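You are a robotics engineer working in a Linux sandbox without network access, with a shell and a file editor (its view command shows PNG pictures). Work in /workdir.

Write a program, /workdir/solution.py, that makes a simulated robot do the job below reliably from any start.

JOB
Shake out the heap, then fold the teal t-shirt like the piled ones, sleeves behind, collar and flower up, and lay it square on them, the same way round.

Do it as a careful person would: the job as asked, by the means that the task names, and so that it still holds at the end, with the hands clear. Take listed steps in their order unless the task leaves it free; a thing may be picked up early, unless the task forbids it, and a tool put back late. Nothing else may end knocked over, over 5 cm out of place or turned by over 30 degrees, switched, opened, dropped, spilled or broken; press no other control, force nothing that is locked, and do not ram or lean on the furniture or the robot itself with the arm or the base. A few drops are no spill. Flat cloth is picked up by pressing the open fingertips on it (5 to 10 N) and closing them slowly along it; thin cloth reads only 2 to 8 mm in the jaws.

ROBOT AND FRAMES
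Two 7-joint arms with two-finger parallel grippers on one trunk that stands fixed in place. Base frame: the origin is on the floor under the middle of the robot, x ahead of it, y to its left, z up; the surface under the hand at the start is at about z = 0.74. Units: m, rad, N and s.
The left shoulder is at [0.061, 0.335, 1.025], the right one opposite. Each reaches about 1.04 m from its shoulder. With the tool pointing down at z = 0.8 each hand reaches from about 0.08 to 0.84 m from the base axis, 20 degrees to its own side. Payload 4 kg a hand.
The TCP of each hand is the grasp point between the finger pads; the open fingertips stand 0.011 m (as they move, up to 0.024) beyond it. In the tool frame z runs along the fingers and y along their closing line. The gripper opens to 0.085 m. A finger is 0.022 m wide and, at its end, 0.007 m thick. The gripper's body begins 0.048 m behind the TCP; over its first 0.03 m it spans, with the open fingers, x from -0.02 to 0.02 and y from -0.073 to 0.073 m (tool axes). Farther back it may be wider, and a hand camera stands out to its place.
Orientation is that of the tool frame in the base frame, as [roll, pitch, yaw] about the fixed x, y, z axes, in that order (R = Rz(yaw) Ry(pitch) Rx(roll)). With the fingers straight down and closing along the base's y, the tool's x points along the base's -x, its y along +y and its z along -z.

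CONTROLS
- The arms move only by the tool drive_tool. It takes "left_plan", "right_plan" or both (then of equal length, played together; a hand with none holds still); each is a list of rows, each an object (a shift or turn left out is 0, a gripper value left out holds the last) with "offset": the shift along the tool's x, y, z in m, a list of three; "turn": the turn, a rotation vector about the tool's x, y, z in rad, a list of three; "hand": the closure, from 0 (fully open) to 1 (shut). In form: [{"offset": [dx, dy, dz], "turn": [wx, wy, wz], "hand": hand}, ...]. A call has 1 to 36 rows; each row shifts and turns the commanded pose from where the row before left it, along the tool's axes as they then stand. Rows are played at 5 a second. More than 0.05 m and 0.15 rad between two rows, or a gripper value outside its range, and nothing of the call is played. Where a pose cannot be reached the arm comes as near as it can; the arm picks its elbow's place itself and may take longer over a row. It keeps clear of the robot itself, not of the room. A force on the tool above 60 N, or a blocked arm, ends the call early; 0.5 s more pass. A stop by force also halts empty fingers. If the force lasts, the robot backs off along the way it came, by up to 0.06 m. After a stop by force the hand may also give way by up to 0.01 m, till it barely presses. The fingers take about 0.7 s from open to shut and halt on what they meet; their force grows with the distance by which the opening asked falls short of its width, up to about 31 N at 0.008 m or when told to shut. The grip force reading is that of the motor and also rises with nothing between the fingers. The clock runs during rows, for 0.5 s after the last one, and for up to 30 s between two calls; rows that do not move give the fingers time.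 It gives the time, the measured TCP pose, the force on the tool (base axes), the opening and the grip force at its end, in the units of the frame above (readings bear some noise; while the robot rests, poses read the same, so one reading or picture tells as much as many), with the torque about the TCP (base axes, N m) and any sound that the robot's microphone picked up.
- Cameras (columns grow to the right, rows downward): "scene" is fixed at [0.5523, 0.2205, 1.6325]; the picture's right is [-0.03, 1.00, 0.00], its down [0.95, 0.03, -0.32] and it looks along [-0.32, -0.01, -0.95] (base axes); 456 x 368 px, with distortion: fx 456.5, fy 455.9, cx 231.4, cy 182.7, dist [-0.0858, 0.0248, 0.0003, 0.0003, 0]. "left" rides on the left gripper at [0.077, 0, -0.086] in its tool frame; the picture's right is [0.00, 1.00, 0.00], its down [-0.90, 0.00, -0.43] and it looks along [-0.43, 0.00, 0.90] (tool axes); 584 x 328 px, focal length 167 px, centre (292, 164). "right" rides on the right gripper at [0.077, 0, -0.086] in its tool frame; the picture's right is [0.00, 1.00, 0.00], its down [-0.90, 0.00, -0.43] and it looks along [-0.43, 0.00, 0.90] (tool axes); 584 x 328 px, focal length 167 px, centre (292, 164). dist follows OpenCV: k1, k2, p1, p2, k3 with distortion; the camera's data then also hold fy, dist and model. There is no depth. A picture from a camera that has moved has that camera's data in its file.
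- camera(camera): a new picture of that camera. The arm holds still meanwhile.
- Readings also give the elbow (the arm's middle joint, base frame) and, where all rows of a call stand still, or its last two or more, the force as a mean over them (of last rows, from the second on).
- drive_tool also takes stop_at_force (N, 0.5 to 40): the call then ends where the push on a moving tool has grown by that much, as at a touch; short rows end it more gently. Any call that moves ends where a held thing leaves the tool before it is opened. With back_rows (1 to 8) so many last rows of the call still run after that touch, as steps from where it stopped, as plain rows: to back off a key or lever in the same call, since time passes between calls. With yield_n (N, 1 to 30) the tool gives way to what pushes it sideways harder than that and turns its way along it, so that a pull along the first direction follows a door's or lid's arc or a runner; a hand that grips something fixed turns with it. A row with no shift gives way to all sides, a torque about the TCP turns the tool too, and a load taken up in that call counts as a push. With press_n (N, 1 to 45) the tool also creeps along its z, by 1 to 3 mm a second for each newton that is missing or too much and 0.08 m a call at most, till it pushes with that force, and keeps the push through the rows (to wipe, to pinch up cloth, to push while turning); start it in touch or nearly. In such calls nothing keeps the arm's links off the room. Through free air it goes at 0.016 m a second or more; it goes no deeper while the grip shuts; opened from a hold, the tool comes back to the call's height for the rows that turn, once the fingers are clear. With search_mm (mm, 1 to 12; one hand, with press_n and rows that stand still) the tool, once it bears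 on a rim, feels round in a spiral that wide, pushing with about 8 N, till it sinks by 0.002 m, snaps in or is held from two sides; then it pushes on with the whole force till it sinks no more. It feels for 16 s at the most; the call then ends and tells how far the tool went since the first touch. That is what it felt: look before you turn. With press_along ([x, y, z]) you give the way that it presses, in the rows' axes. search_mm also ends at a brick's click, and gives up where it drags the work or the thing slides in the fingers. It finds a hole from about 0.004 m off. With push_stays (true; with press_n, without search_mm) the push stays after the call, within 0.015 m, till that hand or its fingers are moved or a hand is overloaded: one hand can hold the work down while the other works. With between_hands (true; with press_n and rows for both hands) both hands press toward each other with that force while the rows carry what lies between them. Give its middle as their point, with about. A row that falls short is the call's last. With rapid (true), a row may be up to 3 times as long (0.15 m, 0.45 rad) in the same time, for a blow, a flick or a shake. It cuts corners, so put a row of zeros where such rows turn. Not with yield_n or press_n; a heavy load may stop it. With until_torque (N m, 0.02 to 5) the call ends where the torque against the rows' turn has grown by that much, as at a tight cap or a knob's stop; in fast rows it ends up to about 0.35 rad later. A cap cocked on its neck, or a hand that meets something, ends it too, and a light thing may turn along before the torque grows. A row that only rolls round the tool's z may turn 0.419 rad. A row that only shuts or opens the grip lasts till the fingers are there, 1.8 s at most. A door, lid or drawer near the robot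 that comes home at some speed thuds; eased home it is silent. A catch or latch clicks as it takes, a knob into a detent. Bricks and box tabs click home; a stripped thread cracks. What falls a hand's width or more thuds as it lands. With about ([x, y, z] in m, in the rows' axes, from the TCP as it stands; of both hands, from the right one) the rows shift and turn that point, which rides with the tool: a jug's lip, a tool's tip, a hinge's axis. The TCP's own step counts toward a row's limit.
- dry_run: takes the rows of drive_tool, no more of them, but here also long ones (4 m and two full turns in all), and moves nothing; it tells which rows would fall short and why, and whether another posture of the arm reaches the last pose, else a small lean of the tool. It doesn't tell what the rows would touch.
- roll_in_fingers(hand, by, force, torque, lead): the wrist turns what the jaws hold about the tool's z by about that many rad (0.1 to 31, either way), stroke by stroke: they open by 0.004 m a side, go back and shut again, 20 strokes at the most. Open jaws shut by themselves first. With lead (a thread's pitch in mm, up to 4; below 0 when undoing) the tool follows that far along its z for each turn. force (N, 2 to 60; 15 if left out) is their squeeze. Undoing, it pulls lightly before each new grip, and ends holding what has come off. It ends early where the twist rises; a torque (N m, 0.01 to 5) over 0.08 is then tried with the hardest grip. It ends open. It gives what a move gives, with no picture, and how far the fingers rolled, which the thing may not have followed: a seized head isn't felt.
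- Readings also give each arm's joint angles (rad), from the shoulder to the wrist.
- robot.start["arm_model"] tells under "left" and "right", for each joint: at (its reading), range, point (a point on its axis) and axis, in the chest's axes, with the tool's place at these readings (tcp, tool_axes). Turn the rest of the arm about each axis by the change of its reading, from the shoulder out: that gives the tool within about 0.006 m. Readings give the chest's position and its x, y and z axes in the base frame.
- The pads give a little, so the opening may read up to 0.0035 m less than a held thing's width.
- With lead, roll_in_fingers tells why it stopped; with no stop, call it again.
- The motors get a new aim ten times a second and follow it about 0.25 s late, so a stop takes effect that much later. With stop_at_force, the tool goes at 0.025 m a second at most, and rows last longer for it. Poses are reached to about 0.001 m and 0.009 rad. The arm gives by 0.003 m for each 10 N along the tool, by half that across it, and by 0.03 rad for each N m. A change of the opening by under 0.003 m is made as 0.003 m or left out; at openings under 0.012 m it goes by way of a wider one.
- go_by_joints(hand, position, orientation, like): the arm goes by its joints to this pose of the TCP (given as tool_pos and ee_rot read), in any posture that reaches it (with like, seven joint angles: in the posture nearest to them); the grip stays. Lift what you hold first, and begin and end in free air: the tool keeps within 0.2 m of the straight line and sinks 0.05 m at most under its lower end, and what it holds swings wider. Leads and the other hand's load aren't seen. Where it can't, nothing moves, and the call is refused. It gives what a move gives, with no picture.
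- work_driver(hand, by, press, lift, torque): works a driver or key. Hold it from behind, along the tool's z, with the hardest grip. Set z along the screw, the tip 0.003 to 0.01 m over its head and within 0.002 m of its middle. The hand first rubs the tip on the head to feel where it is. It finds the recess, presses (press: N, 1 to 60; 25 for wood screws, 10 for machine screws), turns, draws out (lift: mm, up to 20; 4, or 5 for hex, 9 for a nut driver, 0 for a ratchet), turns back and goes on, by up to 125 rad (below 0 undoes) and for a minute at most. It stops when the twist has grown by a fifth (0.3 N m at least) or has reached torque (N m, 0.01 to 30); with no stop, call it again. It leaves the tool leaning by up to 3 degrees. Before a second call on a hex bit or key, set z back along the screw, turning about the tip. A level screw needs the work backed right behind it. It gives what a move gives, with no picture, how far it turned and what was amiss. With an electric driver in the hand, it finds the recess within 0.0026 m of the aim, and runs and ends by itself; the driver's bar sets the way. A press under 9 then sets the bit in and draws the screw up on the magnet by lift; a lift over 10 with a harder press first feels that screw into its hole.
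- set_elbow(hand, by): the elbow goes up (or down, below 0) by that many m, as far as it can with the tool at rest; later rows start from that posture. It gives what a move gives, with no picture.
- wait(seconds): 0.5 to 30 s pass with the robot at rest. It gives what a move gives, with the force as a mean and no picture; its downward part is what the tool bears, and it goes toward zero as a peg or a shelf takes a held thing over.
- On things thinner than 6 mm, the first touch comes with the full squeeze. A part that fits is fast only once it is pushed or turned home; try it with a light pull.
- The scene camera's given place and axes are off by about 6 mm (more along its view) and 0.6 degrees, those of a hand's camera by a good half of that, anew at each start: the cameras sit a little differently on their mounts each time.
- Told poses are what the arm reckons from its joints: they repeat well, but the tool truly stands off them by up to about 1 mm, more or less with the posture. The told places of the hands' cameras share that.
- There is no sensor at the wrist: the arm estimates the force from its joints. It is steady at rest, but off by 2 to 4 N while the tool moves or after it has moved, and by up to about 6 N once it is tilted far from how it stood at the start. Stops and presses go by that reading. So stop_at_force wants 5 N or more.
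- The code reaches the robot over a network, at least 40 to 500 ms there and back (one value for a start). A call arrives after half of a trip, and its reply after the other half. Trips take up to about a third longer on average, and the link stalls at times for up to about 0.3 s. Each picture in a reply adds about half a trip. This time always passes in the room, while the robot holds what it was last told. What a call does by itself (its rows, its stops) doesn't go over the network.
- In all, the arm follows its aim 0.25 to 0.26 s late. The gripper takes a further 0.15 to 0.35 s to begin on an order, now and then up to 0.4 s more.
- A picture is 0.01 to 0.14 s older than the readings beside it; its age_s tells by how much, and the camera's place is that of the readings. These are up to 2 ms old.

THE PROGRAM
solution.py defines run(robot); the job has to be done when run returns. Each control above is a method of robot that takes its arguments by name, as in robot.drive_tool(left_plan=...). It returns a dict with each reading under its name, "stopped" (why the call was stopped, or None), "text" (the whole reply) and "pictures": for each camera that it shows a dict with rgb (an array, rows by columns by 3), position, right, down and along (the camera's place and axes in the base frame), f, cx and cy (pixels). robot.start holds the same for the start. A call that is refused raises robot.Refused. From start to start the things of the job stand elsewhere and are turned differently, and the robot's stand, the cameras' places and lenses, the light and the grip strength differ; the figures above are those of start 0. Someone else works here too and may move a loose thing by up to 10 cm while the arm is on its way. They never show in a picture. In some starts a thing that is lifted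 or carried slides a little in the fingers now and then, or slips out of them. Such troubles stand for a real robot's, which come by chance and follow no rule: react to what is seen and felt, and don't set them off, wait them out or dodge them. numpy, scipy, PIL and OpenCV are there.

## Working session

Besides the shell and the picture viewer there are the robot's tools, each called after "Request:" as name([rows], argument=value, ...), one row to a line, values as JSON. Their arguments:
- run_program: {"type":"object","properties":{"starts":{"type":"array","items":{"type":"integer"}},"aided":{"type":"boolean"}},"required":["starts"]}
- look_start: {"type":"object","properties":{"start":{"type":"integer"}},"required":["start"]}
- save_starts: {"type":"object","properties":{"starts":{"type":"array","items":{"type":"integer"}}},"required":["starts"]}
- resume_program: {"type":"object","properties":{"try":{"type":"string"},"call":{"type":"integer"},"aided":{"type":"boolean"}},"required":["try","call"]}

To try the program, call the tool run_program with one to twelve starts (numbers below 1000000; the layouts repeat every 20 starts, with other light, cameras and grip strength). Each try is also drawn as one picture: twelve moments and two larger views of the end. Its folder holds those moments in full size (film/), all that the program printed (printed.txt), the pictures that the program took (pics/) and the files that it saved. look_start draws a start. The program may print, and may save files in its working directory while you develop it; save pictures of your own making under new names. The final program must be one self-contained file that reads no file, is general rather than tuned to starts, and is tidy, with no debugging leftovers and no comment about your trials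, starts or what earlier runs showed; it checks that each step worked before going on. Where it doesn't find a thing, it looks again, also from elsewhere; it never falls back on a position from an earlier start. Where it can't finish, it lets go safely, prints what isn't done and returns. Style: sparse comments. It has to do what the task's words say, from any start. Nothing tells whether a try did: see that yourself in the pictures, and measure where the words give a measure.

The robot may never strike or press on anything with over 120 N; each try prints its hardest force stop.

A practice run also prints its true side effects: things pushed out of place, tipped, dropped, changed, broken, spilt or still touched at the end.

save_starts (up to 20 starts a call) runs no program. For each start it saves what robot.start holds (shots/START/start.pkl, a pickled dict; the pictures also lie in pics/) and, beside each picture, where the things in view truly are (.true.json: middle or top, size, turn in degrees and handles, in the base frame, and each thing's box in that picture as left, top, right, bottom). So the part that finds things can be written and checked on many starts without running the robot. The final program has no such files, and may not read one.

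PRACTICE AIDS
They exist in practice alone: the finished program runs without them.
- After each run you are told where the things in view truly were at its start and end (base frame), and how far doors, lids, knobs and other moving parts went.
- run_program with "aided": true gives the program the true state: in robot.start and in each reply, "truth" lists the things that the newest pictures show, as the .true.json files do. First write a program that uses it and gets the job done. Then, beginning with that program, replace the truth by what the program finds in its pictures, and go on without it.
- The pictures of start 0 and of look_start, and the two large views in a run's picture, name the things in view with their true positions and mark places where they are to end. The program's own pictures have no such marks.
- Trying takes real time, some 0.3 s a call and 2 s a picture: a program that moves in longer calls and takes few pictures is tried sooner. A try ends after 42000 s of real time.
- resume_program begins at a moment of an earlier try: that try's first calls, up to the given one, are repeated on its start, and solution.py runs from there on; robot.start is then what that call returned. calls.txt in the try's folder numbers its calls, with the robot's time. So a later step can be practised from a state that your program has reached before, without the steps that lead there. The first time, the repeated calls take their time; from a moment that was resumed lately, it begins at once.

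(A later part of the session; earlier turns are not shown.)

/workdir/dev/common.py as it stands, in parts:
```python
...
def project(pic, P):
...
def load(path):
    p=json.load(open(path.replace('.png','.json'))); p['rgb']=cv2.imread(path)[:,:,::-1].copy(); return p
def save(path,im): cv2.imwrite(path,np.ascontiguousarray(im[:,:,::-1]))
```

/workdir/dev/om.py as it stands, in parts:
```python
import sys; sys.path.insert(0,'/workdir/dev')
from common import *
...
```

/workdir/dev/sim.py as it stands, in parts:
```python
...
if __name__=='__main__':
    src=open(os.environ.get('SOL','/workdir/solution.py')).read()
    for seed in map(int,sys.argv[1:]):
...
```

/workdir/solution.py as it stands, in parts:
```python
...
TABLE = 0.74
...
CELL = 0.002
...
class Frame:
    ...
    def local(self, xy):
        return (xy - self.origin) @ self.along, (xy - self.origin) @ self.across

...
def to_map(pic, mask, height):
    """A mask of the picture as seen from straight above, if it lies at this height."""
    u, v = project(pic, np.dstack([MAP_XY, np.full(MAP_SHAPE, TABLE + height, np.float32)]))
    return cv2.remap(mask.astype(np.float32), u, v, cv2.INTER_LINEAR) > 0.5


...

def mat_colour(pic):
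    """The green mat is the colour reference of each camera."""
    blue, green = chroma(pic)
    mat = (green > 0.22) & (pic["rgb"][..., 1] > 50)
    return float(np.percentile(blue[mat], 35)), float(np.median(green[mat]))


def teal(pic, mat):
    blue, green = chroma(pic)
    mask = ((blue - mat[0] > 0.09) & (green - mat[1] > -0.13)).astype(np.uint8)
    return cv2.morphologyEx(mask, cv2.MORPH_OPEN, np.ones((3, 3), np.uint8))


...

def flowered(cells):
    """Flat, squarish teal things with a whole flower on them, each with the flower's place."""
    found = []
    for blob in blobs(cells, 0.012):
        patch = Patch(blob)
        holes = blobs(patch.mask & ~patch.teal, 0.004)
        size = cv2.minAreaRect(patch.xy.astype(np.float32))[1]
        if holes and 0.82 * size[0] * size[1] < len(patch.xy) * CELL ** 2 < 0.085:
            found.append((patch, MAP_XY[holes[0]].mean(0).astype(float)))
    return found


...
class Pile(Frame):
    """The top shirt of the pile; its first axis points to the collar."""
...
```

```bash
cd /workdir; sed -n 700,977p solution.py
```

```text
        return max(self.pile.corners()[:, 1].max() + 0.105, 0.02)

    def shake_out(self):
        """The left hand shakes the shirt by one tip and lays it out; the right takes the far end."""
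        arms = self.arms
        tips = [tip for tip in self.patch.tips() if 0.02 < tip[1] < LEFT_LIMIT]
        if not tips and self.patch.middle[1] < 0.25:
            self.fetch(self.patch.extreme(-np.linalg.norm(self.patch.xy - self.patch.middle, axis=1)), 0.0)
            return
        tips = tips or [self.patch.extreme(-self.patch.xy[:, 1])]
        trailed = [tip for tip in tips if self.held_edge and self.held_edge.local(tip)[0] > 0.08]
        tip = trailed[0] if trailed else tips[self.shakes % len(tips)]
        self.shakes += 1
        arms.move({"right": dict(p=np.array([0.40, -0.2, 1.04]))})
        grip = self.pinch({"left": self.tip_grip("left", tip)}, WIDE_JAWS)["left"]
        start, end = np.array([0.43, self.free_side() + 0.04]), np.array([0.69, 0.49])
        way = unit(end - start)
        shakes = [{"left": dict(p=above(start + (0.05, 0.08) + 0.065 * sign * way, 0.57), step=0.14)}
                  for sign in (1, -1, 1, -1)]
        self.carry({"left": dict(p=above(grip.xy, 0.25))},
                   {"left": dict(p=above(start + (0.05, 0.08), 0.57), facing=heading(way))}, *shakes,
                   {"left": dict(p=above(start, 0.52))}, hands=["left"])
        self.carry({"left": dict(p=above(start + 0.25 * way, 0.24)), "right": dict(facing=heading(way))},
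                   {"left": dict(p=above(end, 0.12), step=0.06),
                    "right": dict(p=above(start + 0.08 * way, 0.29), lean=-0.3 * way, opening=WIDE_JAWS)},
                   hands=["left"])
        pic, mask = self.look("right")
        found = blobs(to_map(pic, self.pile.blank(pic, mask), 0.006), 0.004)
        if not found:
            raise Setback("the shirt's far end was not found")
        self.patch = Patch(found[0])
        tip = self.patch.extreme(np.linalg.norm(self.patch.xy - end, axis=1) * (self.patch.xy @ way < end @ way))
        self.pinch({"right": self.tip_grip("right", tip)}, WIDE_JAWS)
        self.spread()

    def spread(self):
        """Stretches and shakes what both hands hold, and draws it out on the table toward the robot."""
        hold, middle = Hold(self.arms), self.arms.line()[0]
        hold.span -= 0.02
        spot = np.array([0.60, 0.19])
        self.carry(hold.at(middle, 0.2), hold.at(spot, 0.44, np.pi / 2))
        self.stretch(hold, spot, 0.44)
        y = min(self.free_side() + max(hold.span / 2 - 0.02, 0.2), LEFT_LIMIT - hold.span / 2)
        aloft = min(y, 0.45 - hold.span / 2)
        flick = [hold.at(np.array([x, aloft]), z, step=0.12) for x, z in ((0.66, 0.47), (0.56, 0.44), (0.70, 0.42))]
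        self.carry(*flick, hold.at(np.array([0.70, (aloft + y) / 2]), 0.34, step=0.06),
                   hold.at(np.array([0.42, y]), 0.07, step=0.06), hold.at(np.array([0.30, y]), 0.035, step=0.04))
        self.held_edge = Frame(self.arms.line()[0], 0.0)
        self.let_go(0.05)

    def next_corners(self):
        """Takes the corner that trailed farthest, and the end of the held edge opposite it."""
        patch, frame = self.patch, self.held_edge
        s, t = frame.local(patch.xy)
        deep = patch.extreme(np.where(s > 0.6 * s.max(), s + 0.3 * np.abs(t), 0.0))
        side = -np.sign(frame.local(deep)[1])
        end = patch.extreme(side * t - 0.3 * s)
        tips = (end, deep) if side > 0 else (deep, end)
        self.pinch({hand: self.tip_grip(hand, tip) for hand, tip in zip(HANDS, tips)}, WIDE_JAWS)
        self.spread()

    def lay_by_hem(self, body, face_up):
        """Hangs the shirt from its hem and lays it face down, the hem toward the pile."""
        spots = []
        for side in (1, -1):
            t = body.local(body.corner(side))[1] - side * 0.024
            spots.append(body.world(body.hem_at(t) + INSET, t))
        first_is_left = abs(wrap(heading(spots[0] - spots[1]) - 1.1)) < np.pi / 2
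        spots = dict(zip(HANDS, spots if first_is_left else spots[::-1]))
        left_far = first_is_left == face_up
        angle = 0.1 if left_far else np.pi
        if abs(line_angle(spots["left"], spots["right"]) - angle) > 2.3:
            self.pinch(line_grips(spots, spots, np.pi / 2))
            self.spread()
            return
        hem = self.free_side() + 0.02 * face_up
        frame = Frame((0.53, hem if left_far else max(hem, 0.09)), np.pi / 2 + wrap(angle, np.pi))
        ends = {hand: frame.origin + side * 0.13 * toward(angle) for hand, side in SIDE.items()}
        self.pinch(line_grips(spots, ends, angle))
        hold, middle = Hold(self.arms), self.arms.line()[0]
        spot = np.array([0.53, 0.22])
        self.carry(hold.at(middle + 0.06 * body.along, 0.14),
                   hold.at(spot, 0.47, np.clip(np.pi / 2, hold.angle - 0.4, hold.angle + 0.4)))
        self.stretch(hold, spot, 0.47)
        run = min(0.47, (LEFT_LIMIT - 0.02 if left_far else 0.455) - frame.origin[1])
        self.carry(hold.at(frame.world(run, 0), 0.44, angle, rows=11))
        legs = [hold.at(frame.world(s, 0), z, step=step)
                for s, z, step in ((run - 0.02, 0.38, 0.05), (0.07, 0.06, 0.06), (INSET, 0.031, 0.03))]
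        for hand, way in legs[-1].items():
            way["lean"] = plan_grip(hand, way["p"][:2], way["facing"]).lean
        if not left_far:
            for leg, aside in zip(legs, (0.0, 0.25, 0.25)):
                leg["left"]["lean"] = np.array([-0.12, aside])
        self.carry(*legs)
        self.held_edge = frame
        if face_up:
            self.smooth_hem(-frame.along)
        self.let_go()

    def smooth_hem(self, way):
        """Opens the jaws and strokes out the lip that their pinch has left on the hem."""
        def low(distance, **more):
            leg = {}
            for hand, pose in self.arms.pose.items():
                x, y, z = np.abs(tool_axes(pose)[2])
                height = 0.023 * z + 0.023 * y + 0.011 * x + 0.004
                leg[hand] = dict(p=above(pose.p[:2] + distance * way, height), lean=pose.lean, **more)
            return leg

        self.arms.move(low(0.0), low(0.0, opening=0.036), low(0.05, step=0.017))

    def lies_ready(self, body, lays):
        least = 0.955 if lays < 4 else 0.92
        return (body.length > least * BODY_LENGTH and body.widths(0.22).min() > (least - 0.02) * BODY_WIDTH
                and abs(wrap(body.angle - np.pi / 2)) < 0.3 and 0.45 < body.world(0.2, 0)[0] < 0.57
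                and body.origin[1] > self.free_side() - 0.05)

    def flatten(self):
        """Lays the shirt out time and again, until it lies flat and face down with its hem toward the pile."""
        pairs_left = lays = 0
        while self.arms.state["time_s"] < PATIENCE:
            body = Body(self.survey(), np.radians(np.arange(0, 360, 3)))
            if self.shakes and body.shows_hem() and lays < 7:
                face_up = body.face_up(self.held_edge is not None and self.held_edge.local(body.origin)[0] > 0.15)
                if not face_up and self.lies_ready(body, lays):
                    return body
                lays += 1
                self.lay_by_hem(body, face_up)
            elif pairs_left and not lays:
                pairs_left -= 1
                self.next_corners()
            else:
                pairs_left, lays = 2, 0
                self.shake_out()
        raise Setback("the shirt could not be laid flat")

    # Folding

    def fold_over(self, grips, shifts, roll):
        """Carries each grip by its shift in a flat arc, tipping the wrist the same way."""
        start = {hand: self.arms.pose[hand] for hand in grips}
        legs = []
        for angle in np.linspace(0, np.pi, 9)[1:]:
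            part = (1 - np.cos(angle)) / 2
            legs.append({hand: dict(p=above(pose.p[:2] + part * shifts[hand], FINGERTIP + 0.018 * angle / np.pi
                                            + 0.33 * norm(shifts[hand]) * np.sin(angle)),
                                    lean=pose.lean + roll * unit(shifts[hand]) * angle / np.pi, step=0.04)
                         for hand, pose in start.items()})
        self.carry(*legs, turn=0.14, paired=False)
        self.let_go(0.03)

    def fold_side(self, body, side, line, short):
        """Folds sleeve and side over a line, given as slope and offset beside the body's axis."""
        sleeve = body.local(body.patch.extreme(np.where(body.s > 0.2, side * body.t + 0.2 * body.s, -1.0)))
        hem = body.hem_at(body.side_at(0.04, side) - side * 0.025) + 0.022
        places = {"left": (sleeve[0], sleeve[1] - side * 0.026), "right": (hem, body.side_at(hem, side) - side * INSET)}
        grips, shifts = {}, {}
        for hand, (s, t) in places.items():
            xy = body.world(s, t)
            grips[hand] = plan_grip(hand, xy, easy_facing(hand, xy, body.angle))
            shifts[hand] = (2 * (np.polyval(line, s) - t) + side * short[hand]) * body.across
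        self.fold_over(self.pinch(grips), shifts, 0.7)

    def end_grips(self, body, end_spots, end_angle):
        """Grips across the square end of a face-down strip, the left hand on the far side."""
        offset = max(body.width / 2 - 0.022, 0.063)
        spots = {hand: body.world(body.hem_at(-side * offset) + INSET, -side * offset) for hand, side in SIDE.items()}
        return line_grips(spots, end_spots or spots, end_angle, 0.22)

    def folded(self, body):
        body = Body(self.survey(0.012), body.angle + np.radians(np.arange(-9, 10, 3)))
        if body.length < 0.15:
            raise Setback("the folded shirt has lost its shape")
        return body

    def fold(self, body):
        """The strip is made a little narrow, as its flaps loosen when the packet hangs."""
        pile = self.pile
        strip = np.array([0.02, pile.width - 0.014])
        self.fold_side(body, -1, -strip / 2, SHORT_FIRST)
        whole, body = body, self.folded(body)
        self.expect(abs(2 * body.width - whole.width - np.polyval(strip, 0.08)) < 0.04,
                    "the first side is folded badly")
        self.fold_side(body, 1, body.side_line(-1, body.length - 0.07) + strip, SHORT_SECOND)
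        body = self.folded(body)
        widths = body.widths(body.length - 0.06) - pile.width
        self.expect(-0.035 < widths.min() and -0.02 < widths.max() < 0.018, "the sides are folded badly")
        shift = (2 * (body.length - pile.length - INSET) - SHORT_HEM) * body.along
        self.fold_over(self.pinch(self.end_grips(body, None, body.angle - np.pi / 2), layers=2),
                       {hand: shift for hand in HANDS}, 0.0)
        packet = self.folded(body)
        self.expect(abs(packet.length + 0.012 - pile.length) < 0.018 and np.ptp(packet.t) < pile.width + 0.025,
                    "the hem is folded badly")
        return packet

    def place(self, packet):
        """Hangs the packet from its fold and lays it on the pile, turning it over, the collar first."""
        if not self.measure_pile(self.pile.origin, self.pile.height):
            self.find_pile()
        self.rest()
        pile = self.pile
        angle = pile.angle + np.pi / 2
        ends = {hand: pile.world(0, side * 0.07) for hand, side in SIDE.items()}
        self.pinch(self.end_grips(packet, ends, angle), layers=4)
        hold, middle = Hold(self.arms, 0.22), self.arms.line()[0]
        top = pile.height + packet.length + 0.05
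        over, start = middle + 0.45 * packet.length * packet.along, pile.world(pile.length / 2 + 0.045, 0)
        self.over_pile = True
        self.carry(hold.at(middle + 0.03 * packet.along, 0.08, step=0.03), hold.at(over, top, step=0.045),
                   hold.at(start, top, angle, step=0.045), turn=0.14)
        end = 0.031 - packet.length / 2
        self.carry(hold.at(pile.world(pile.length / 2 + 0.028, -0.004), top - 0.05, step=0.03),
                   hold.at(pile.world(end + 0.04, -0.004), pile.height + 0.081, step=0.04),
                   hold.at(pile.world(end, -0.004), pile.height + 0.063, step=0.02))
        self.let_go()
        self.arms.move({"left": dict(p=self.arms.pose["left"].p + (0, 0.08, 0.1)),
                        "right": dict(p=self.arms.pose["right"].p + (0, -0.05, 0.1))},
                       {"left": dict(p=REST["left"].p, lean=REST["left"].lean)})

    def check_pile(self):
        pile = self.pile
        top = self.look_over(pile.origin, pile.height + 0.022)
        if top is None:
            raise Setback("the shirt does not lie flower up on the pile")
        s, t = pile.local(top[1].xy)
        beyond = max(np.abs(s).max() - pile.length / 2, np.abs(t).max() - pile.width / 2)
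        excess = max(np.ptp(s) - pile.length, np.ptp(t) - pile.width)
        squareness = len(s) * CELL ** 2 / (np.ptp(s) * np.ptp(t))
        along, aside = np.subtract(pile.local(top[2]), pile.local(pile.flower))
        self.expect(beyond < 0.025 and excess < 0.025 and squareness > 0.85
                    and -0.018 < along < 0.04 and abs(aside) < 0.025, "the shirt lies askew on the pile")

    def take_back(self):
        """Unless the shirt lies on the mat, it has stayed on the pile."""
        try:
            on_mat = len(self.survey().xy) * CELL ** 2 > 0.02
        except Setback:
            on_mat = False
        if not on_mat:
            self.fetch(self.pile.origin, self.pile.height)
        self.over_pile = False

    def attempt(self):
        if self.pile is None:
            self.get_ready()
            self.find_pile()
        if self.over_pile:
            self.take_back()
        self.place(self.fold(self.flatten()))
        self.check_pile()

    def run(self):
        """Gives None when the job is done, else what went wrong last."""
        trouble = None
        for _ in range(12):
            if self.arms.state["time_s"] > PATIENCE:
                break
            try:
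                if trouble:
                    self.put_down()
                self.attempt()
                trouble = None
                break
            except Setback as setback:
                trouble = setback
        try:
            if trouble:
                self.put_down()
            self.rest()
        except Setback as setback:
            trouble = trouble or setback
        return trouble or self.flaw


def run(robot):
    trouble = Job(robot).run()
    if trouble:
        print("Not done: the shirt does not lie neatly folded on the pile;", trouble)
```

```bash
cd /workdir; cat > dev/fin3.py <<'E'
import sys,glob,re; sys.path.insert(0,'/workdir/dev')
from common import *
ns={}; exec(open('/workdir/solution.py').read(),ns)
# fin3.py out dir:x,y,yaw ...
ims=[]
for arg in sys.argv[2:]:
    d,q=arg.split(':'); x,y,yaw=map(float,q.split(','))
    fs=sorted(glob.glob(d+'/pics/*_right.png')); f=fs[-1]; p=load(f)
    c=np.array([x,y]); a=np.radians(yaw+90)
    res=0.0008; S,T=np.meshgrid(np.arange(0.18,-0.18,-res),np.arange(0.15,-0.15,-res),indexing='ij'); u=np.array([np.cos(a),np.sin(a)]); v=np.array([-u[1],u[0]])
    P=c+S[...,None]*u+T[...,None]*v; U,V=project(p,np.dstack([P,np.full_like(S,0.808)]))
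    im=cv2.remap(p['rgb'],U.astype('f4'),V.astype('f4'),cv2.INTER_CUBIC); im=np.clip(im*(135/np.percentile(im[150:300,130:250,1],40)),0,255).astype('u1')
    px=lambda s,t:(int((0.15-t)/res),int((0.18-s)/res))
    cv2.rectangle(im,px(0.1145,0.0945),px(-0.1145,-0.0945),(255,255,0),1); cv2.rectangle(im,px(0.1395,0.1195),px(-0.1395,-0.1195),(255,0,0),1)
    mat=ns['mat_colour'](load(fs[0]))
    fl=ns['flowered'](ns['to_map'](p,ns['teal'](p,mat),0.068))
    if fl:
        pa,flo=fl[0]; s,t=ns['Frame'](c,a).local(pa.xy)
        print(d,f[-13:],'s',np.round([s.min(),s.max()],3),'t',np.round([t.min(),t.max()],3),'fill',round(len(s)*0.002**2/np.ptp(s)/np.ptp(t),3))
    else: print(d,'none')
    cv2.putText(im,d.split('/')[-1],(4,14),0,0.5,(255,255,255),1); ims.append(im)
cols=min(4,len(ims)) if len(ims)!=6 else 3
while len(ims)%cols: ims.append(ims[0]*0)
save(sys.argv[1],np.vstack([np.hstack(ims[i:i+cols]) for i in range(0,len(ims),cols)]))
E
python3 dev/fin3.py /tmp/f16.png runs/016_start200:0.441,-0.136,-109 runs/016_start201:0.42,-0.247,-99 runs/016_start203:0.42,-0.251,-93 runs/016_start207:0.422,-0.227,-88 runs/016_start214:0.399,-0.221,-89 runs/016_start216:0.43,-0.159,-96
```

```text
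runs/016_start200 159_right.png s [-0.116  0.102] t [-0.087  0.089] fill 0.892
runs/016_start201 540_right.png s [-0.12   0.097] t [-0.087  0.104] fill 0.86
runs/016_start203 118_right.png s [-0.108  0.102] t [-0.086  0.089] fill 0.885
runs/016_start207 134_right.png s [-0.111  0.1  ] t [-0.103  0.098] fill 0.872
runs/016_start214 133_right.png s [-0.097  0.12 ] t [-0.096  0.094] fill 0.871
runs/016_start216 207_right.png s [-0.104  0.109] t [-0.1    0.083] fill 0.882
```

View /tmp/f16.png

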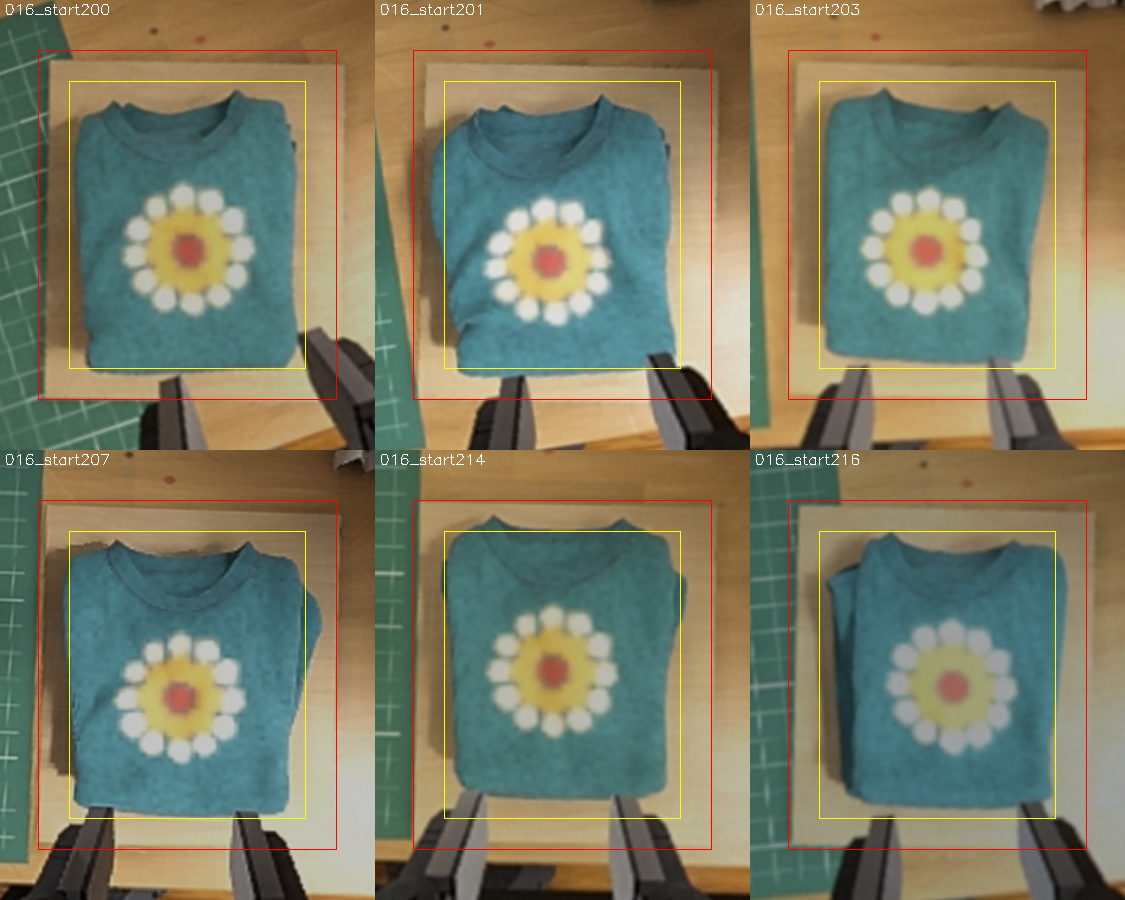

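```bash
cd /workdir; ls runs/016_start201/film runs/016_start216/film; python3 -c "
import cv2
for s in (201,216):
    im=cv2.imread(f'runs/016_start{s}/film.png'); print(im.shape)
"; head -30 runs/016_start201/calls.txt | cut -c1-200
```

```text
runs/016_start201/film:
00_0s.png
01_44s.png
02_87s.png
03_131s.png
04_199s.png
05_277s.png
06_392s.png
07_554s.png
08_766s.png
09_898s.png
10_1052s.png
11_1192s.png

runs/016_start216/film:
00_0s.png
01_24s.png
02_51s.png
03_75s.png
04_101s.png
05_129s.png
06_160s.png
07_209s.png
08_246s.png
09_301s.png
10_379s.png
11_438s.png
(1000, 1280, 3)
(1000, 1280, 3)
1 9.3 s go_by_joints
2 16.7 s go_by_joints
3 17.7 s drive_tool
4 17.7 s camera
5 17.8 s camera
6 18.9 s drive_tool
7 19.0 s camera
8 21.6 s drive_tool
9 21.6 s camera
10 23.7 s drive_tool
11 23.7 s camera
12 25.2 s drive_tool
13 25.3 s camera
14 25.5 s camera
15 27.4 s drive_tool
16 29.0 s drive_tool
17 29.0 s camera
18 33.1 s drive_tool
19 38.0 s drive_tool
20 41.8 s drive_tool
21 41.8 s camera
22 43.9 s drive_tool
23 43.9 s camera
24 48.5 s drive_tool
25 51.5 s drive_tool
26 54.8 s drive_tool
27 59.9 s drive_tool
28 62.4 s drive_tool
29 65.3 s drive_tool
30 68.6 s go_by_joints
```

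View /workdir/runs/016_start201/film.png

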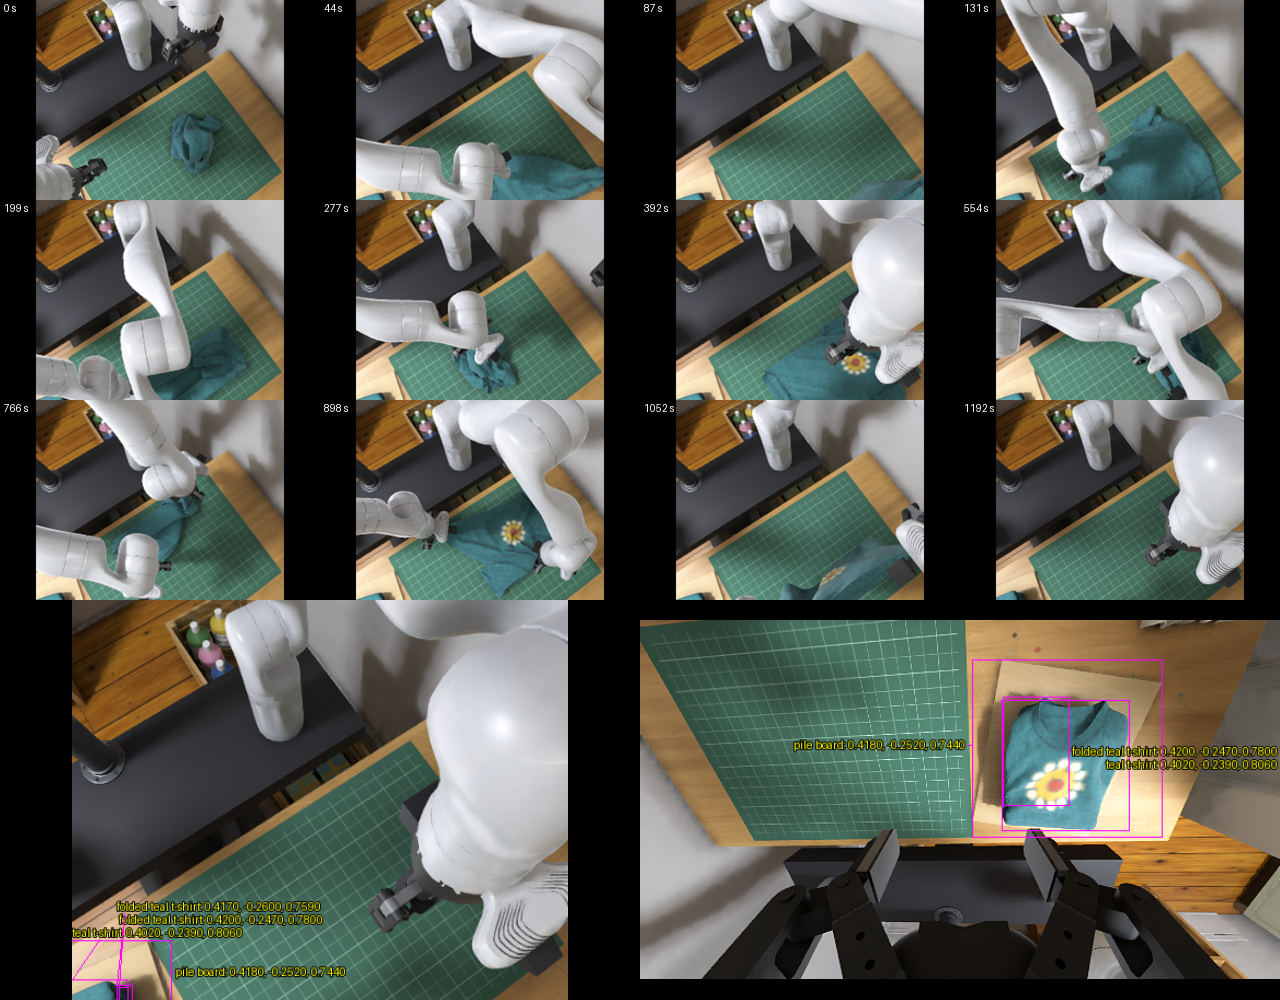

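View /workdir/runs/016_start216/film.png

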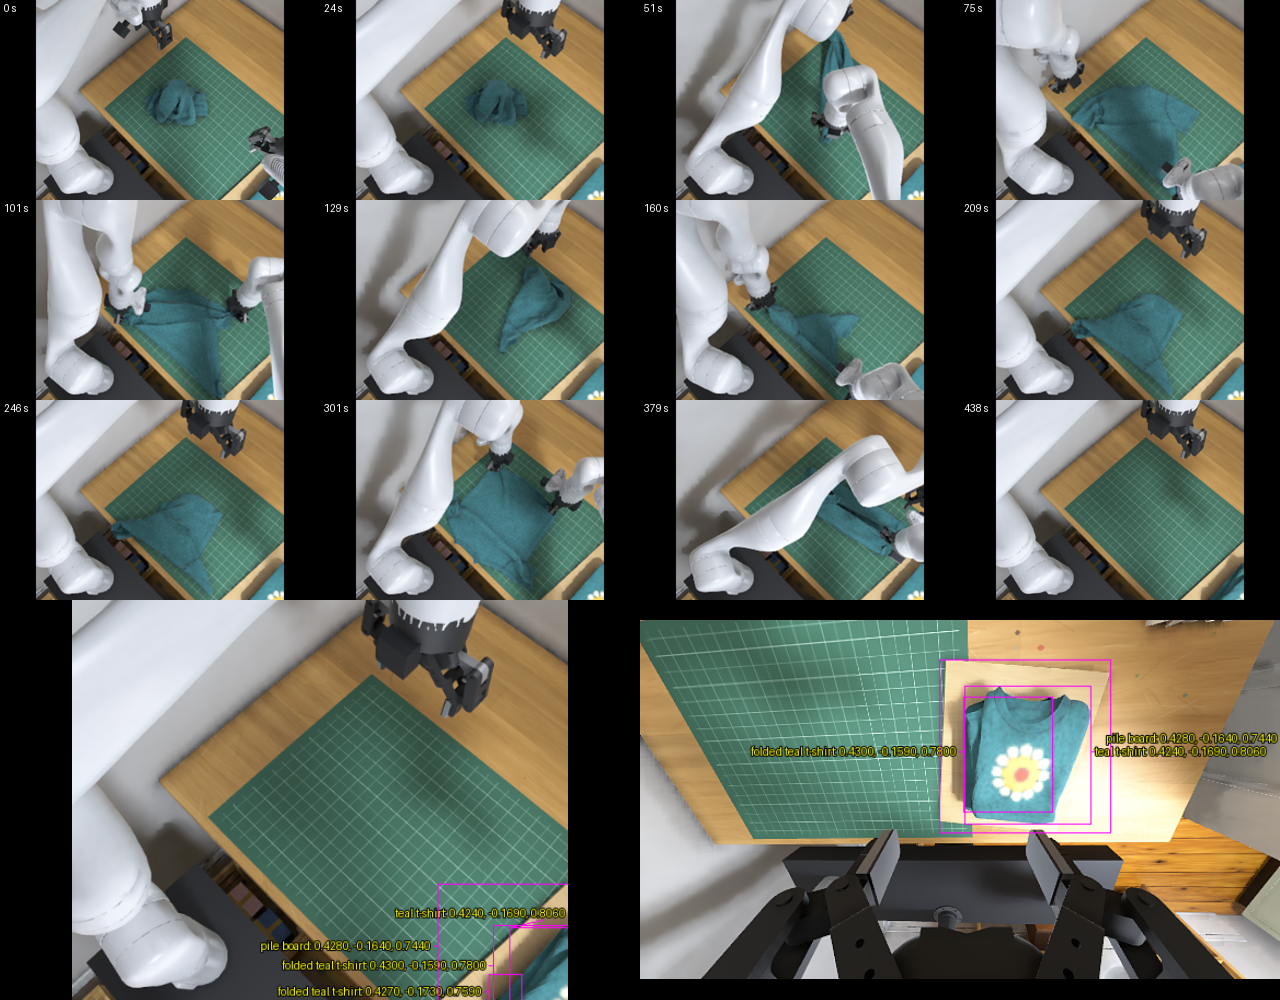

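```bash
cd /workdir; cat dev/om.py; ls runs/016_start201/pics/*.png | wc -l; ls runs/016_start201/pics/*.png | xargs -n1 basename | tr '\n' ' '; cat runs/016_start201/pics/540_right.json; grep -v -E "drive_tool$|camera$|go_by_joints$" runs/016_start201/calls.txt | head
```

```text
import sys; sys.path.insert(0,'/workdir/dev')
from common import *
# om.py out cols res files... : top-down views with true corners
out,cols,res=sys.argv[1],int(sys.argv[2]),float(sys.argv[3]); ims=[]
import os
B=dict(zip(('x0','x1','y0','y1'),eval(os.environ.get('BOX','(0.2,0.8,-0.02,0.64)'))),res=res)
for f in sys.argv[4:]:
    p=load(f); im=ortho(p,float(os.environ.get('Z',0.745)),**B)
    im=np.clip(im*(150/max(60,np.percentile(im[...,1],70))),0,255).astype('u1')
    for x in np.arange(0.1,1,0.1):
        r=int((B['x1']-x)/res); cv2.putText(im,f'-{x:.1f}',(0,r+3),0,0.35,(255,255,0))
    for y in np.arange(-0.5,0.7,0.1):
        c=int((B['y1']-y)/res); cv2.putText(im,f'|{y:.1f}',(c-1,im.shape[0]-3),0,0.35,(255,255,0))
    for t in p.get('truth') or []:
        if t['name']=='teal t-shirt':
            for n,q in zip('HHSSN',t['own_corners']+[t['neck']]):
                c=(int((B['y1']-q[1])/res),int((B['x1']-q[0])/res)); cv2.circle(im,c,2,(255,0,0),-1); cv2.putText(im,n,(c[0]+3,c[1]),0,0.4,(255,0,0))
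    cv2.putText(im,f.split('start')[-1][:-4]+' '+p.get('tag',''),(2,12),0,0.42,(255,255,255),1); ims.append(im)
while len(ims)%cols: ims.append(np.zeros_like(ims[0]))
save(out,np.vstack([np.hstack(ims[i:i+cols]) for i in range(0,len(ims),cols)]))
154
000_left.png 000_right.png 000_scene.png 006_left.png 007_right.png 009_right.png 011_right.png 014_right.png 016_right.png 017_left.png 021_left.png 026_right.png 029_right.png 042_right.png 043_left.png 045_left.png 046_right.png 059_right.png 060_left.png 064_left.png 065_right.png 079_right.png 080_left.png 082_left.png 083_right.png 092_right.png 093_left.png 095_left.png 096_right.png 105_right.png 106_left.png 108_left.png 109_right.png 115_right.png 116_left.png 119_right.png 122_left.png 123_right.png 132_right.png 138_right.png 139_left.png 140_right.png 151_right.png 152_left.png 155_left.png 160_right.png 162_right.png 172_right.png 173_left.png 175_left.png 176_right.png 187_right.png 188_left.png 191_left.png 192_right.png 204_right.png 205_left.png 207_left.png 208_right.png 218_right.png 219_left.png 222_left.png 223_right.png 233_right.png 234_left.png 237_left.png 238_right.png 245_right.png 246_left.png 249_left.png 250_right.png 257_right.png 258_left.png 260_left.png 261_right.png 267_right.png 268_left.png 270_right.png 273_left.png 274_right.png 282_right.png 288_right.png 289_left.png 290_right.png 299_right.png 300_left.png 303_left.png 308_right.png 310_right.png 320_right.png 321_left.png 323_left.png 324_right.png 333_right.png 334_left.png 337_left.png 338_right.png 347_right.png 348_left.png 351_left.png 356_right.png 358_right.png 367_right.png 368_left.png 371_left.png 372_right.png 381_right.png 382_left.png 384_left.png 385_right.png 395_right.png 396_left.png 400_left.png 405_right.png 407_right.png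 416_right.png 417_left.png 419_left.png 420_right.png 430_right.png 431_left.png 433_left.png 434_right.png 444_right.png 445_left.png 448_left.png 452_right.png 454_right.png 464_right.png 465_left.png 467_left.png 468_right.png 477_right.png 478_left.png 481_left.png 482_right.png 493_right.png 494_left.png 496_left.png 497_right.png 504_right.png 505_left.png 507_left.png 508_right.png 516_right.png 517_left.png 519_left.png 520_right.png 525_right.png 526_left.png 528_right.png 531_left.png 532_right.png 540_right.png {"position": [0.3934, -0.2463, 1.1441], "right": [-0.0036, -1.0, -0.0018], "down": [-0.9891, 0.0034, 0.1476], "along": [-0.1476, 0.0024, -0.9891], "f": 167.1, "cx": 292.0, "cy": 164.0, "age_s": 0.037}
```

```bash
cd /workdir/runs/016_start201/pics; F=""; for n in 017 043 060 080 093 106 116 139 152 173 188 205 219 234 246 258 268 289 300 321 334 348 368 382 396 417 431 445 465 478 494 505 517 526; do F="$F $PWD/${n}_left.png"; done; cd /workdir; BOX=0.2,0.8,-0.05,0.64 python3 dev/om.py /tmp/a.png 7 0.003 $F; BOX=0.24,0.6,-0.42,-0.08 Z=0.808 python3 dev/om.py /tmp/b.png 4 0.001 runs/016_start201/pics/{119,132,282,540}_right.png
```

```text
(no output)
```

View /tmp/a.png

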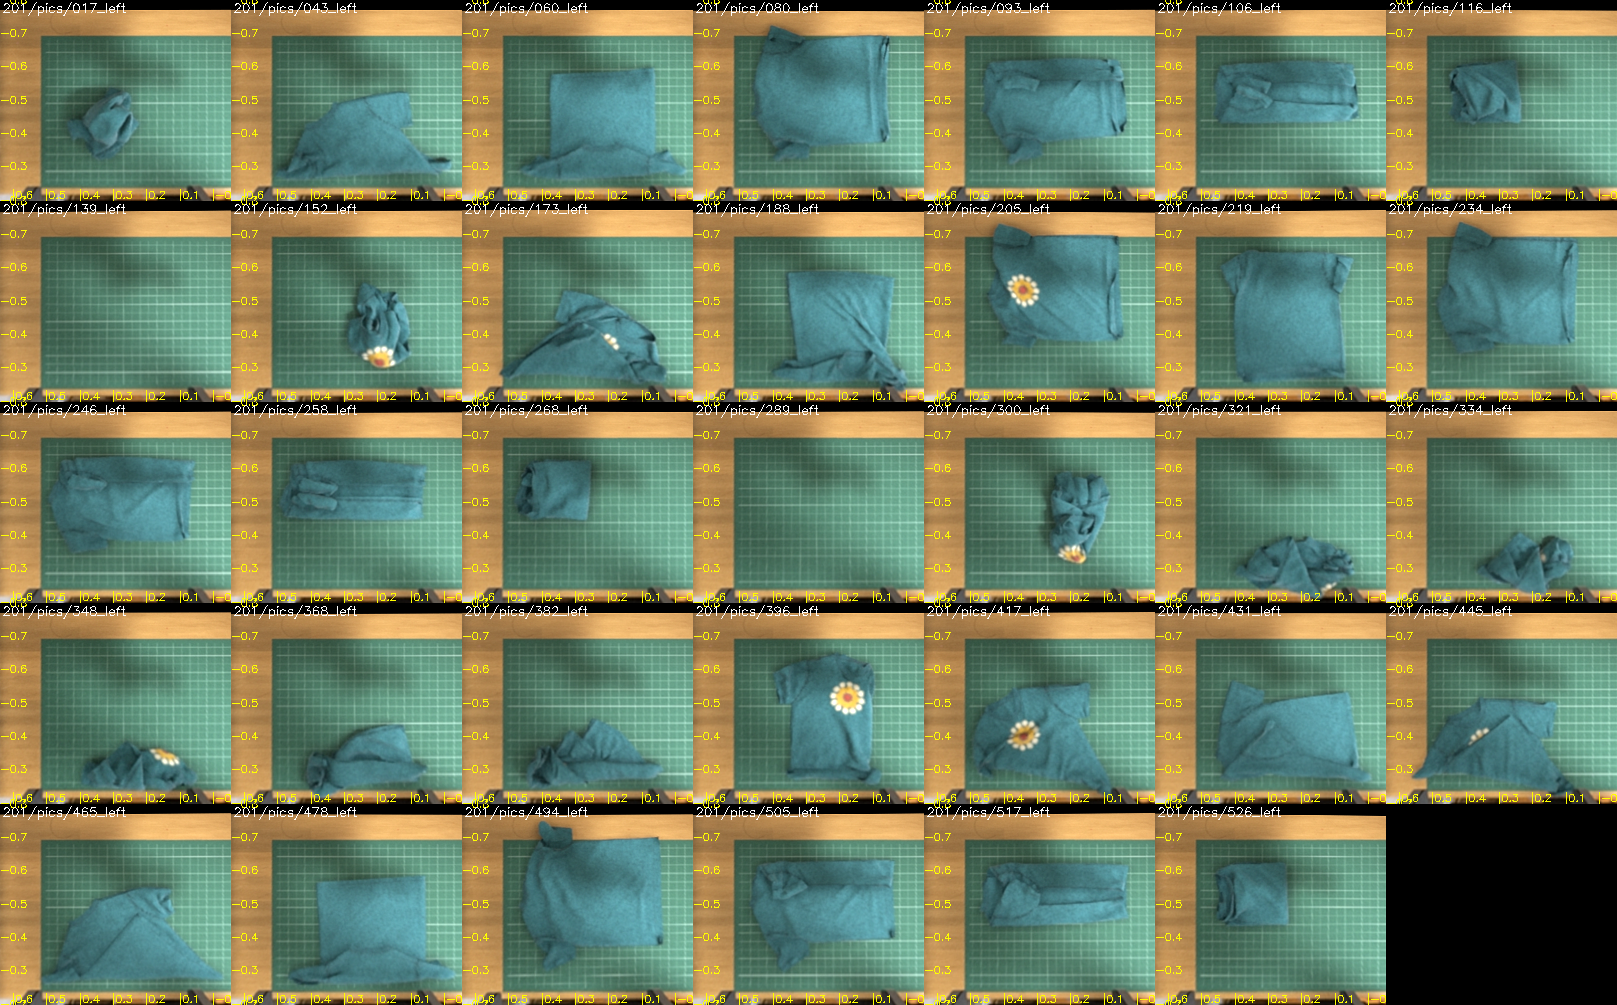

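View /tmp/b.png

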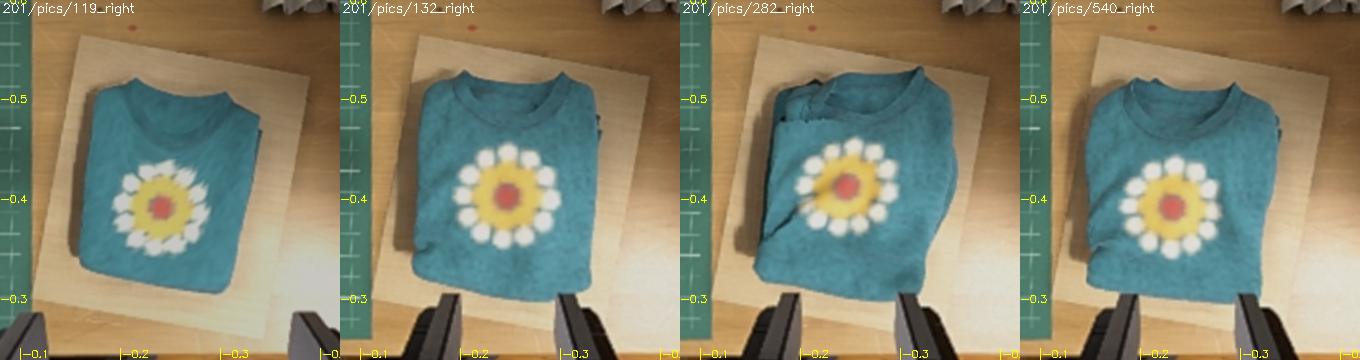

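```bash
cd /workdir; cat > /tmp/chk.py <<'E'
import sys,glob; sys.path.insert(0,'/workdir/dev')
from common import load
import numpy as np
ns={}; exec(open('/workdir/solution.py').read(),ns); globals().update({k:v for k,v in ns.items() if not k.startswith('__')})
def height(d,mat):
    fs=sorted(glob.glob(d+'/pics/*_right.png'))
    a,b=load(fs[2]),load(fs[3]); h=0.05
    r=[flowered(to_map(p,teal(p,mat),h))[0][1] for p in (a,b)]
    sl=[(f-np.array(p['position'])[:2])/(p['position'][2]-TABLE-h) for p,f in zip((a,b),r)]
    g=sl[0]-sl[1]; return h+float((r[0]-r[1])@g/(g@g))
for d in sys.argv[1:]:
    fs=sorted(glob.glob(d+'/pics/*_right.png')); mat=mat_colour(load(fs[1])); h=height(d,mat)
    over=[f for f in fs if abs(load(f)['along'][0]+0.148)<0.02 and abs(load(f)['position'][2]-1.144)<0.005][3:]
    for m,c in zip(over[::2],over[1::2]):
        p=load(m); pile=Pile(*flowered(to_map(p,teal(p,mat),h))[0],h)
        p=load(c); fl=flowered(to_map(p,teal(p,mat),h+0.022))
        if not fl: print(d,c[-13:],'none'); continue
        pa,f=fl[0]; s,t=pile.local(pa.xy)
        beyond = max(np.abs(s).max() - pile.length / 2, np.abs(t).max() - pile.width / 2)
        excess = max(np.ptp(s) - pile.length, np.ptp(t) - pile.width)
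        sq=len(s)*CELL**2/np.ptp(s)/np.ptp(t)
        rect=__import__('cv2').minAreaRect(pa.xy.astype('f4'))
        al,aside=np.subtract(pile.local(f),pile.local(pile.flower))
        print(d[5:],c[-13:-10],f'h {h:.3f} pile {np.round(pile.origin,3)} {np.degrees(pile.angle):.1f} {pile.length:.3f} {pile.width:.3f} | beyond {beyond:.3f} excess {excess:.3f} sq {sq:.3f} sq_own {len(s)*CELL**2/rect[1][0]/rect[1][1]:.3f} rectang {(rect[2]-np.degrees(pile.angle)+45)%90-45:.1f} along {al:.3f} aside {aside:.3f}')
E
python3 /tmp/chk.py runs/016_start*
```

```text
016_start200 159 h 0.045 pile [ 0.439 -0.135] -18.8 0.217 0.181 | beyond 0.005 excess 0.001 sq 0.895 sq_own 0.920 rectang 2.8 along 0.008 aside -0.002
016_start201 132 h 0.043 pile [ 0.416 -0.247] -8.4 0.218 0.181 | beyond 0.006 excess 0.011 sq 0.839 sq_own 0.914 rectang 5.8 along 0.013 aside -0.004
016_start201 282 h 0.043 pile [ 0.417 -0.247] -8.8 0.217 0.181 | beyond 0.015 excess 0.017 sq 0.839 sq_own 0.854 rectang 2.2 along 0.022 aside -0.003
016_start201 540 h 0.043 pile [ 0.416 -0.246] -8.8 0.216 0.182 | beyond 0.014 excess 0.011 sq 0.866 sq_own 0.892 rectang 4.1 along -0.000 aside 0.009
016_start203 118 h 0.037 pile [ 0.418 -0.245] -3.6 0.214 0.181 | beyond 0.002 excess 0.001 sq 0.894 sq_own 0.904 rectang -3.6 along 0.007 aside 0.003
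016_start207 134 h 0.043 pile [ 0.422 -0.224] 1.8 0.218 0.182 | beyond 0.017 excess 0.022 sq 0.858 sq_own 0.862 rectang -0.7 along 0.008 aside 0.001
016_start214 133 h 0.047 pile [ 0.401 -0.219] 1.9 0.216 0.181 | beyond 0.010 excess 0.007 sq 0.871 sq_own 0.882 rectang -1.9 along 0.026 aside 0.002
016_start216 207 h 0.046 pile [ 0.429 -0.16 ] -6.1 0.216 0.181 | beyond 0.008 excess 0.002 sq 0.880 sq_own 0.884 rectang -4.1 along 0.018 aside -0.013
```

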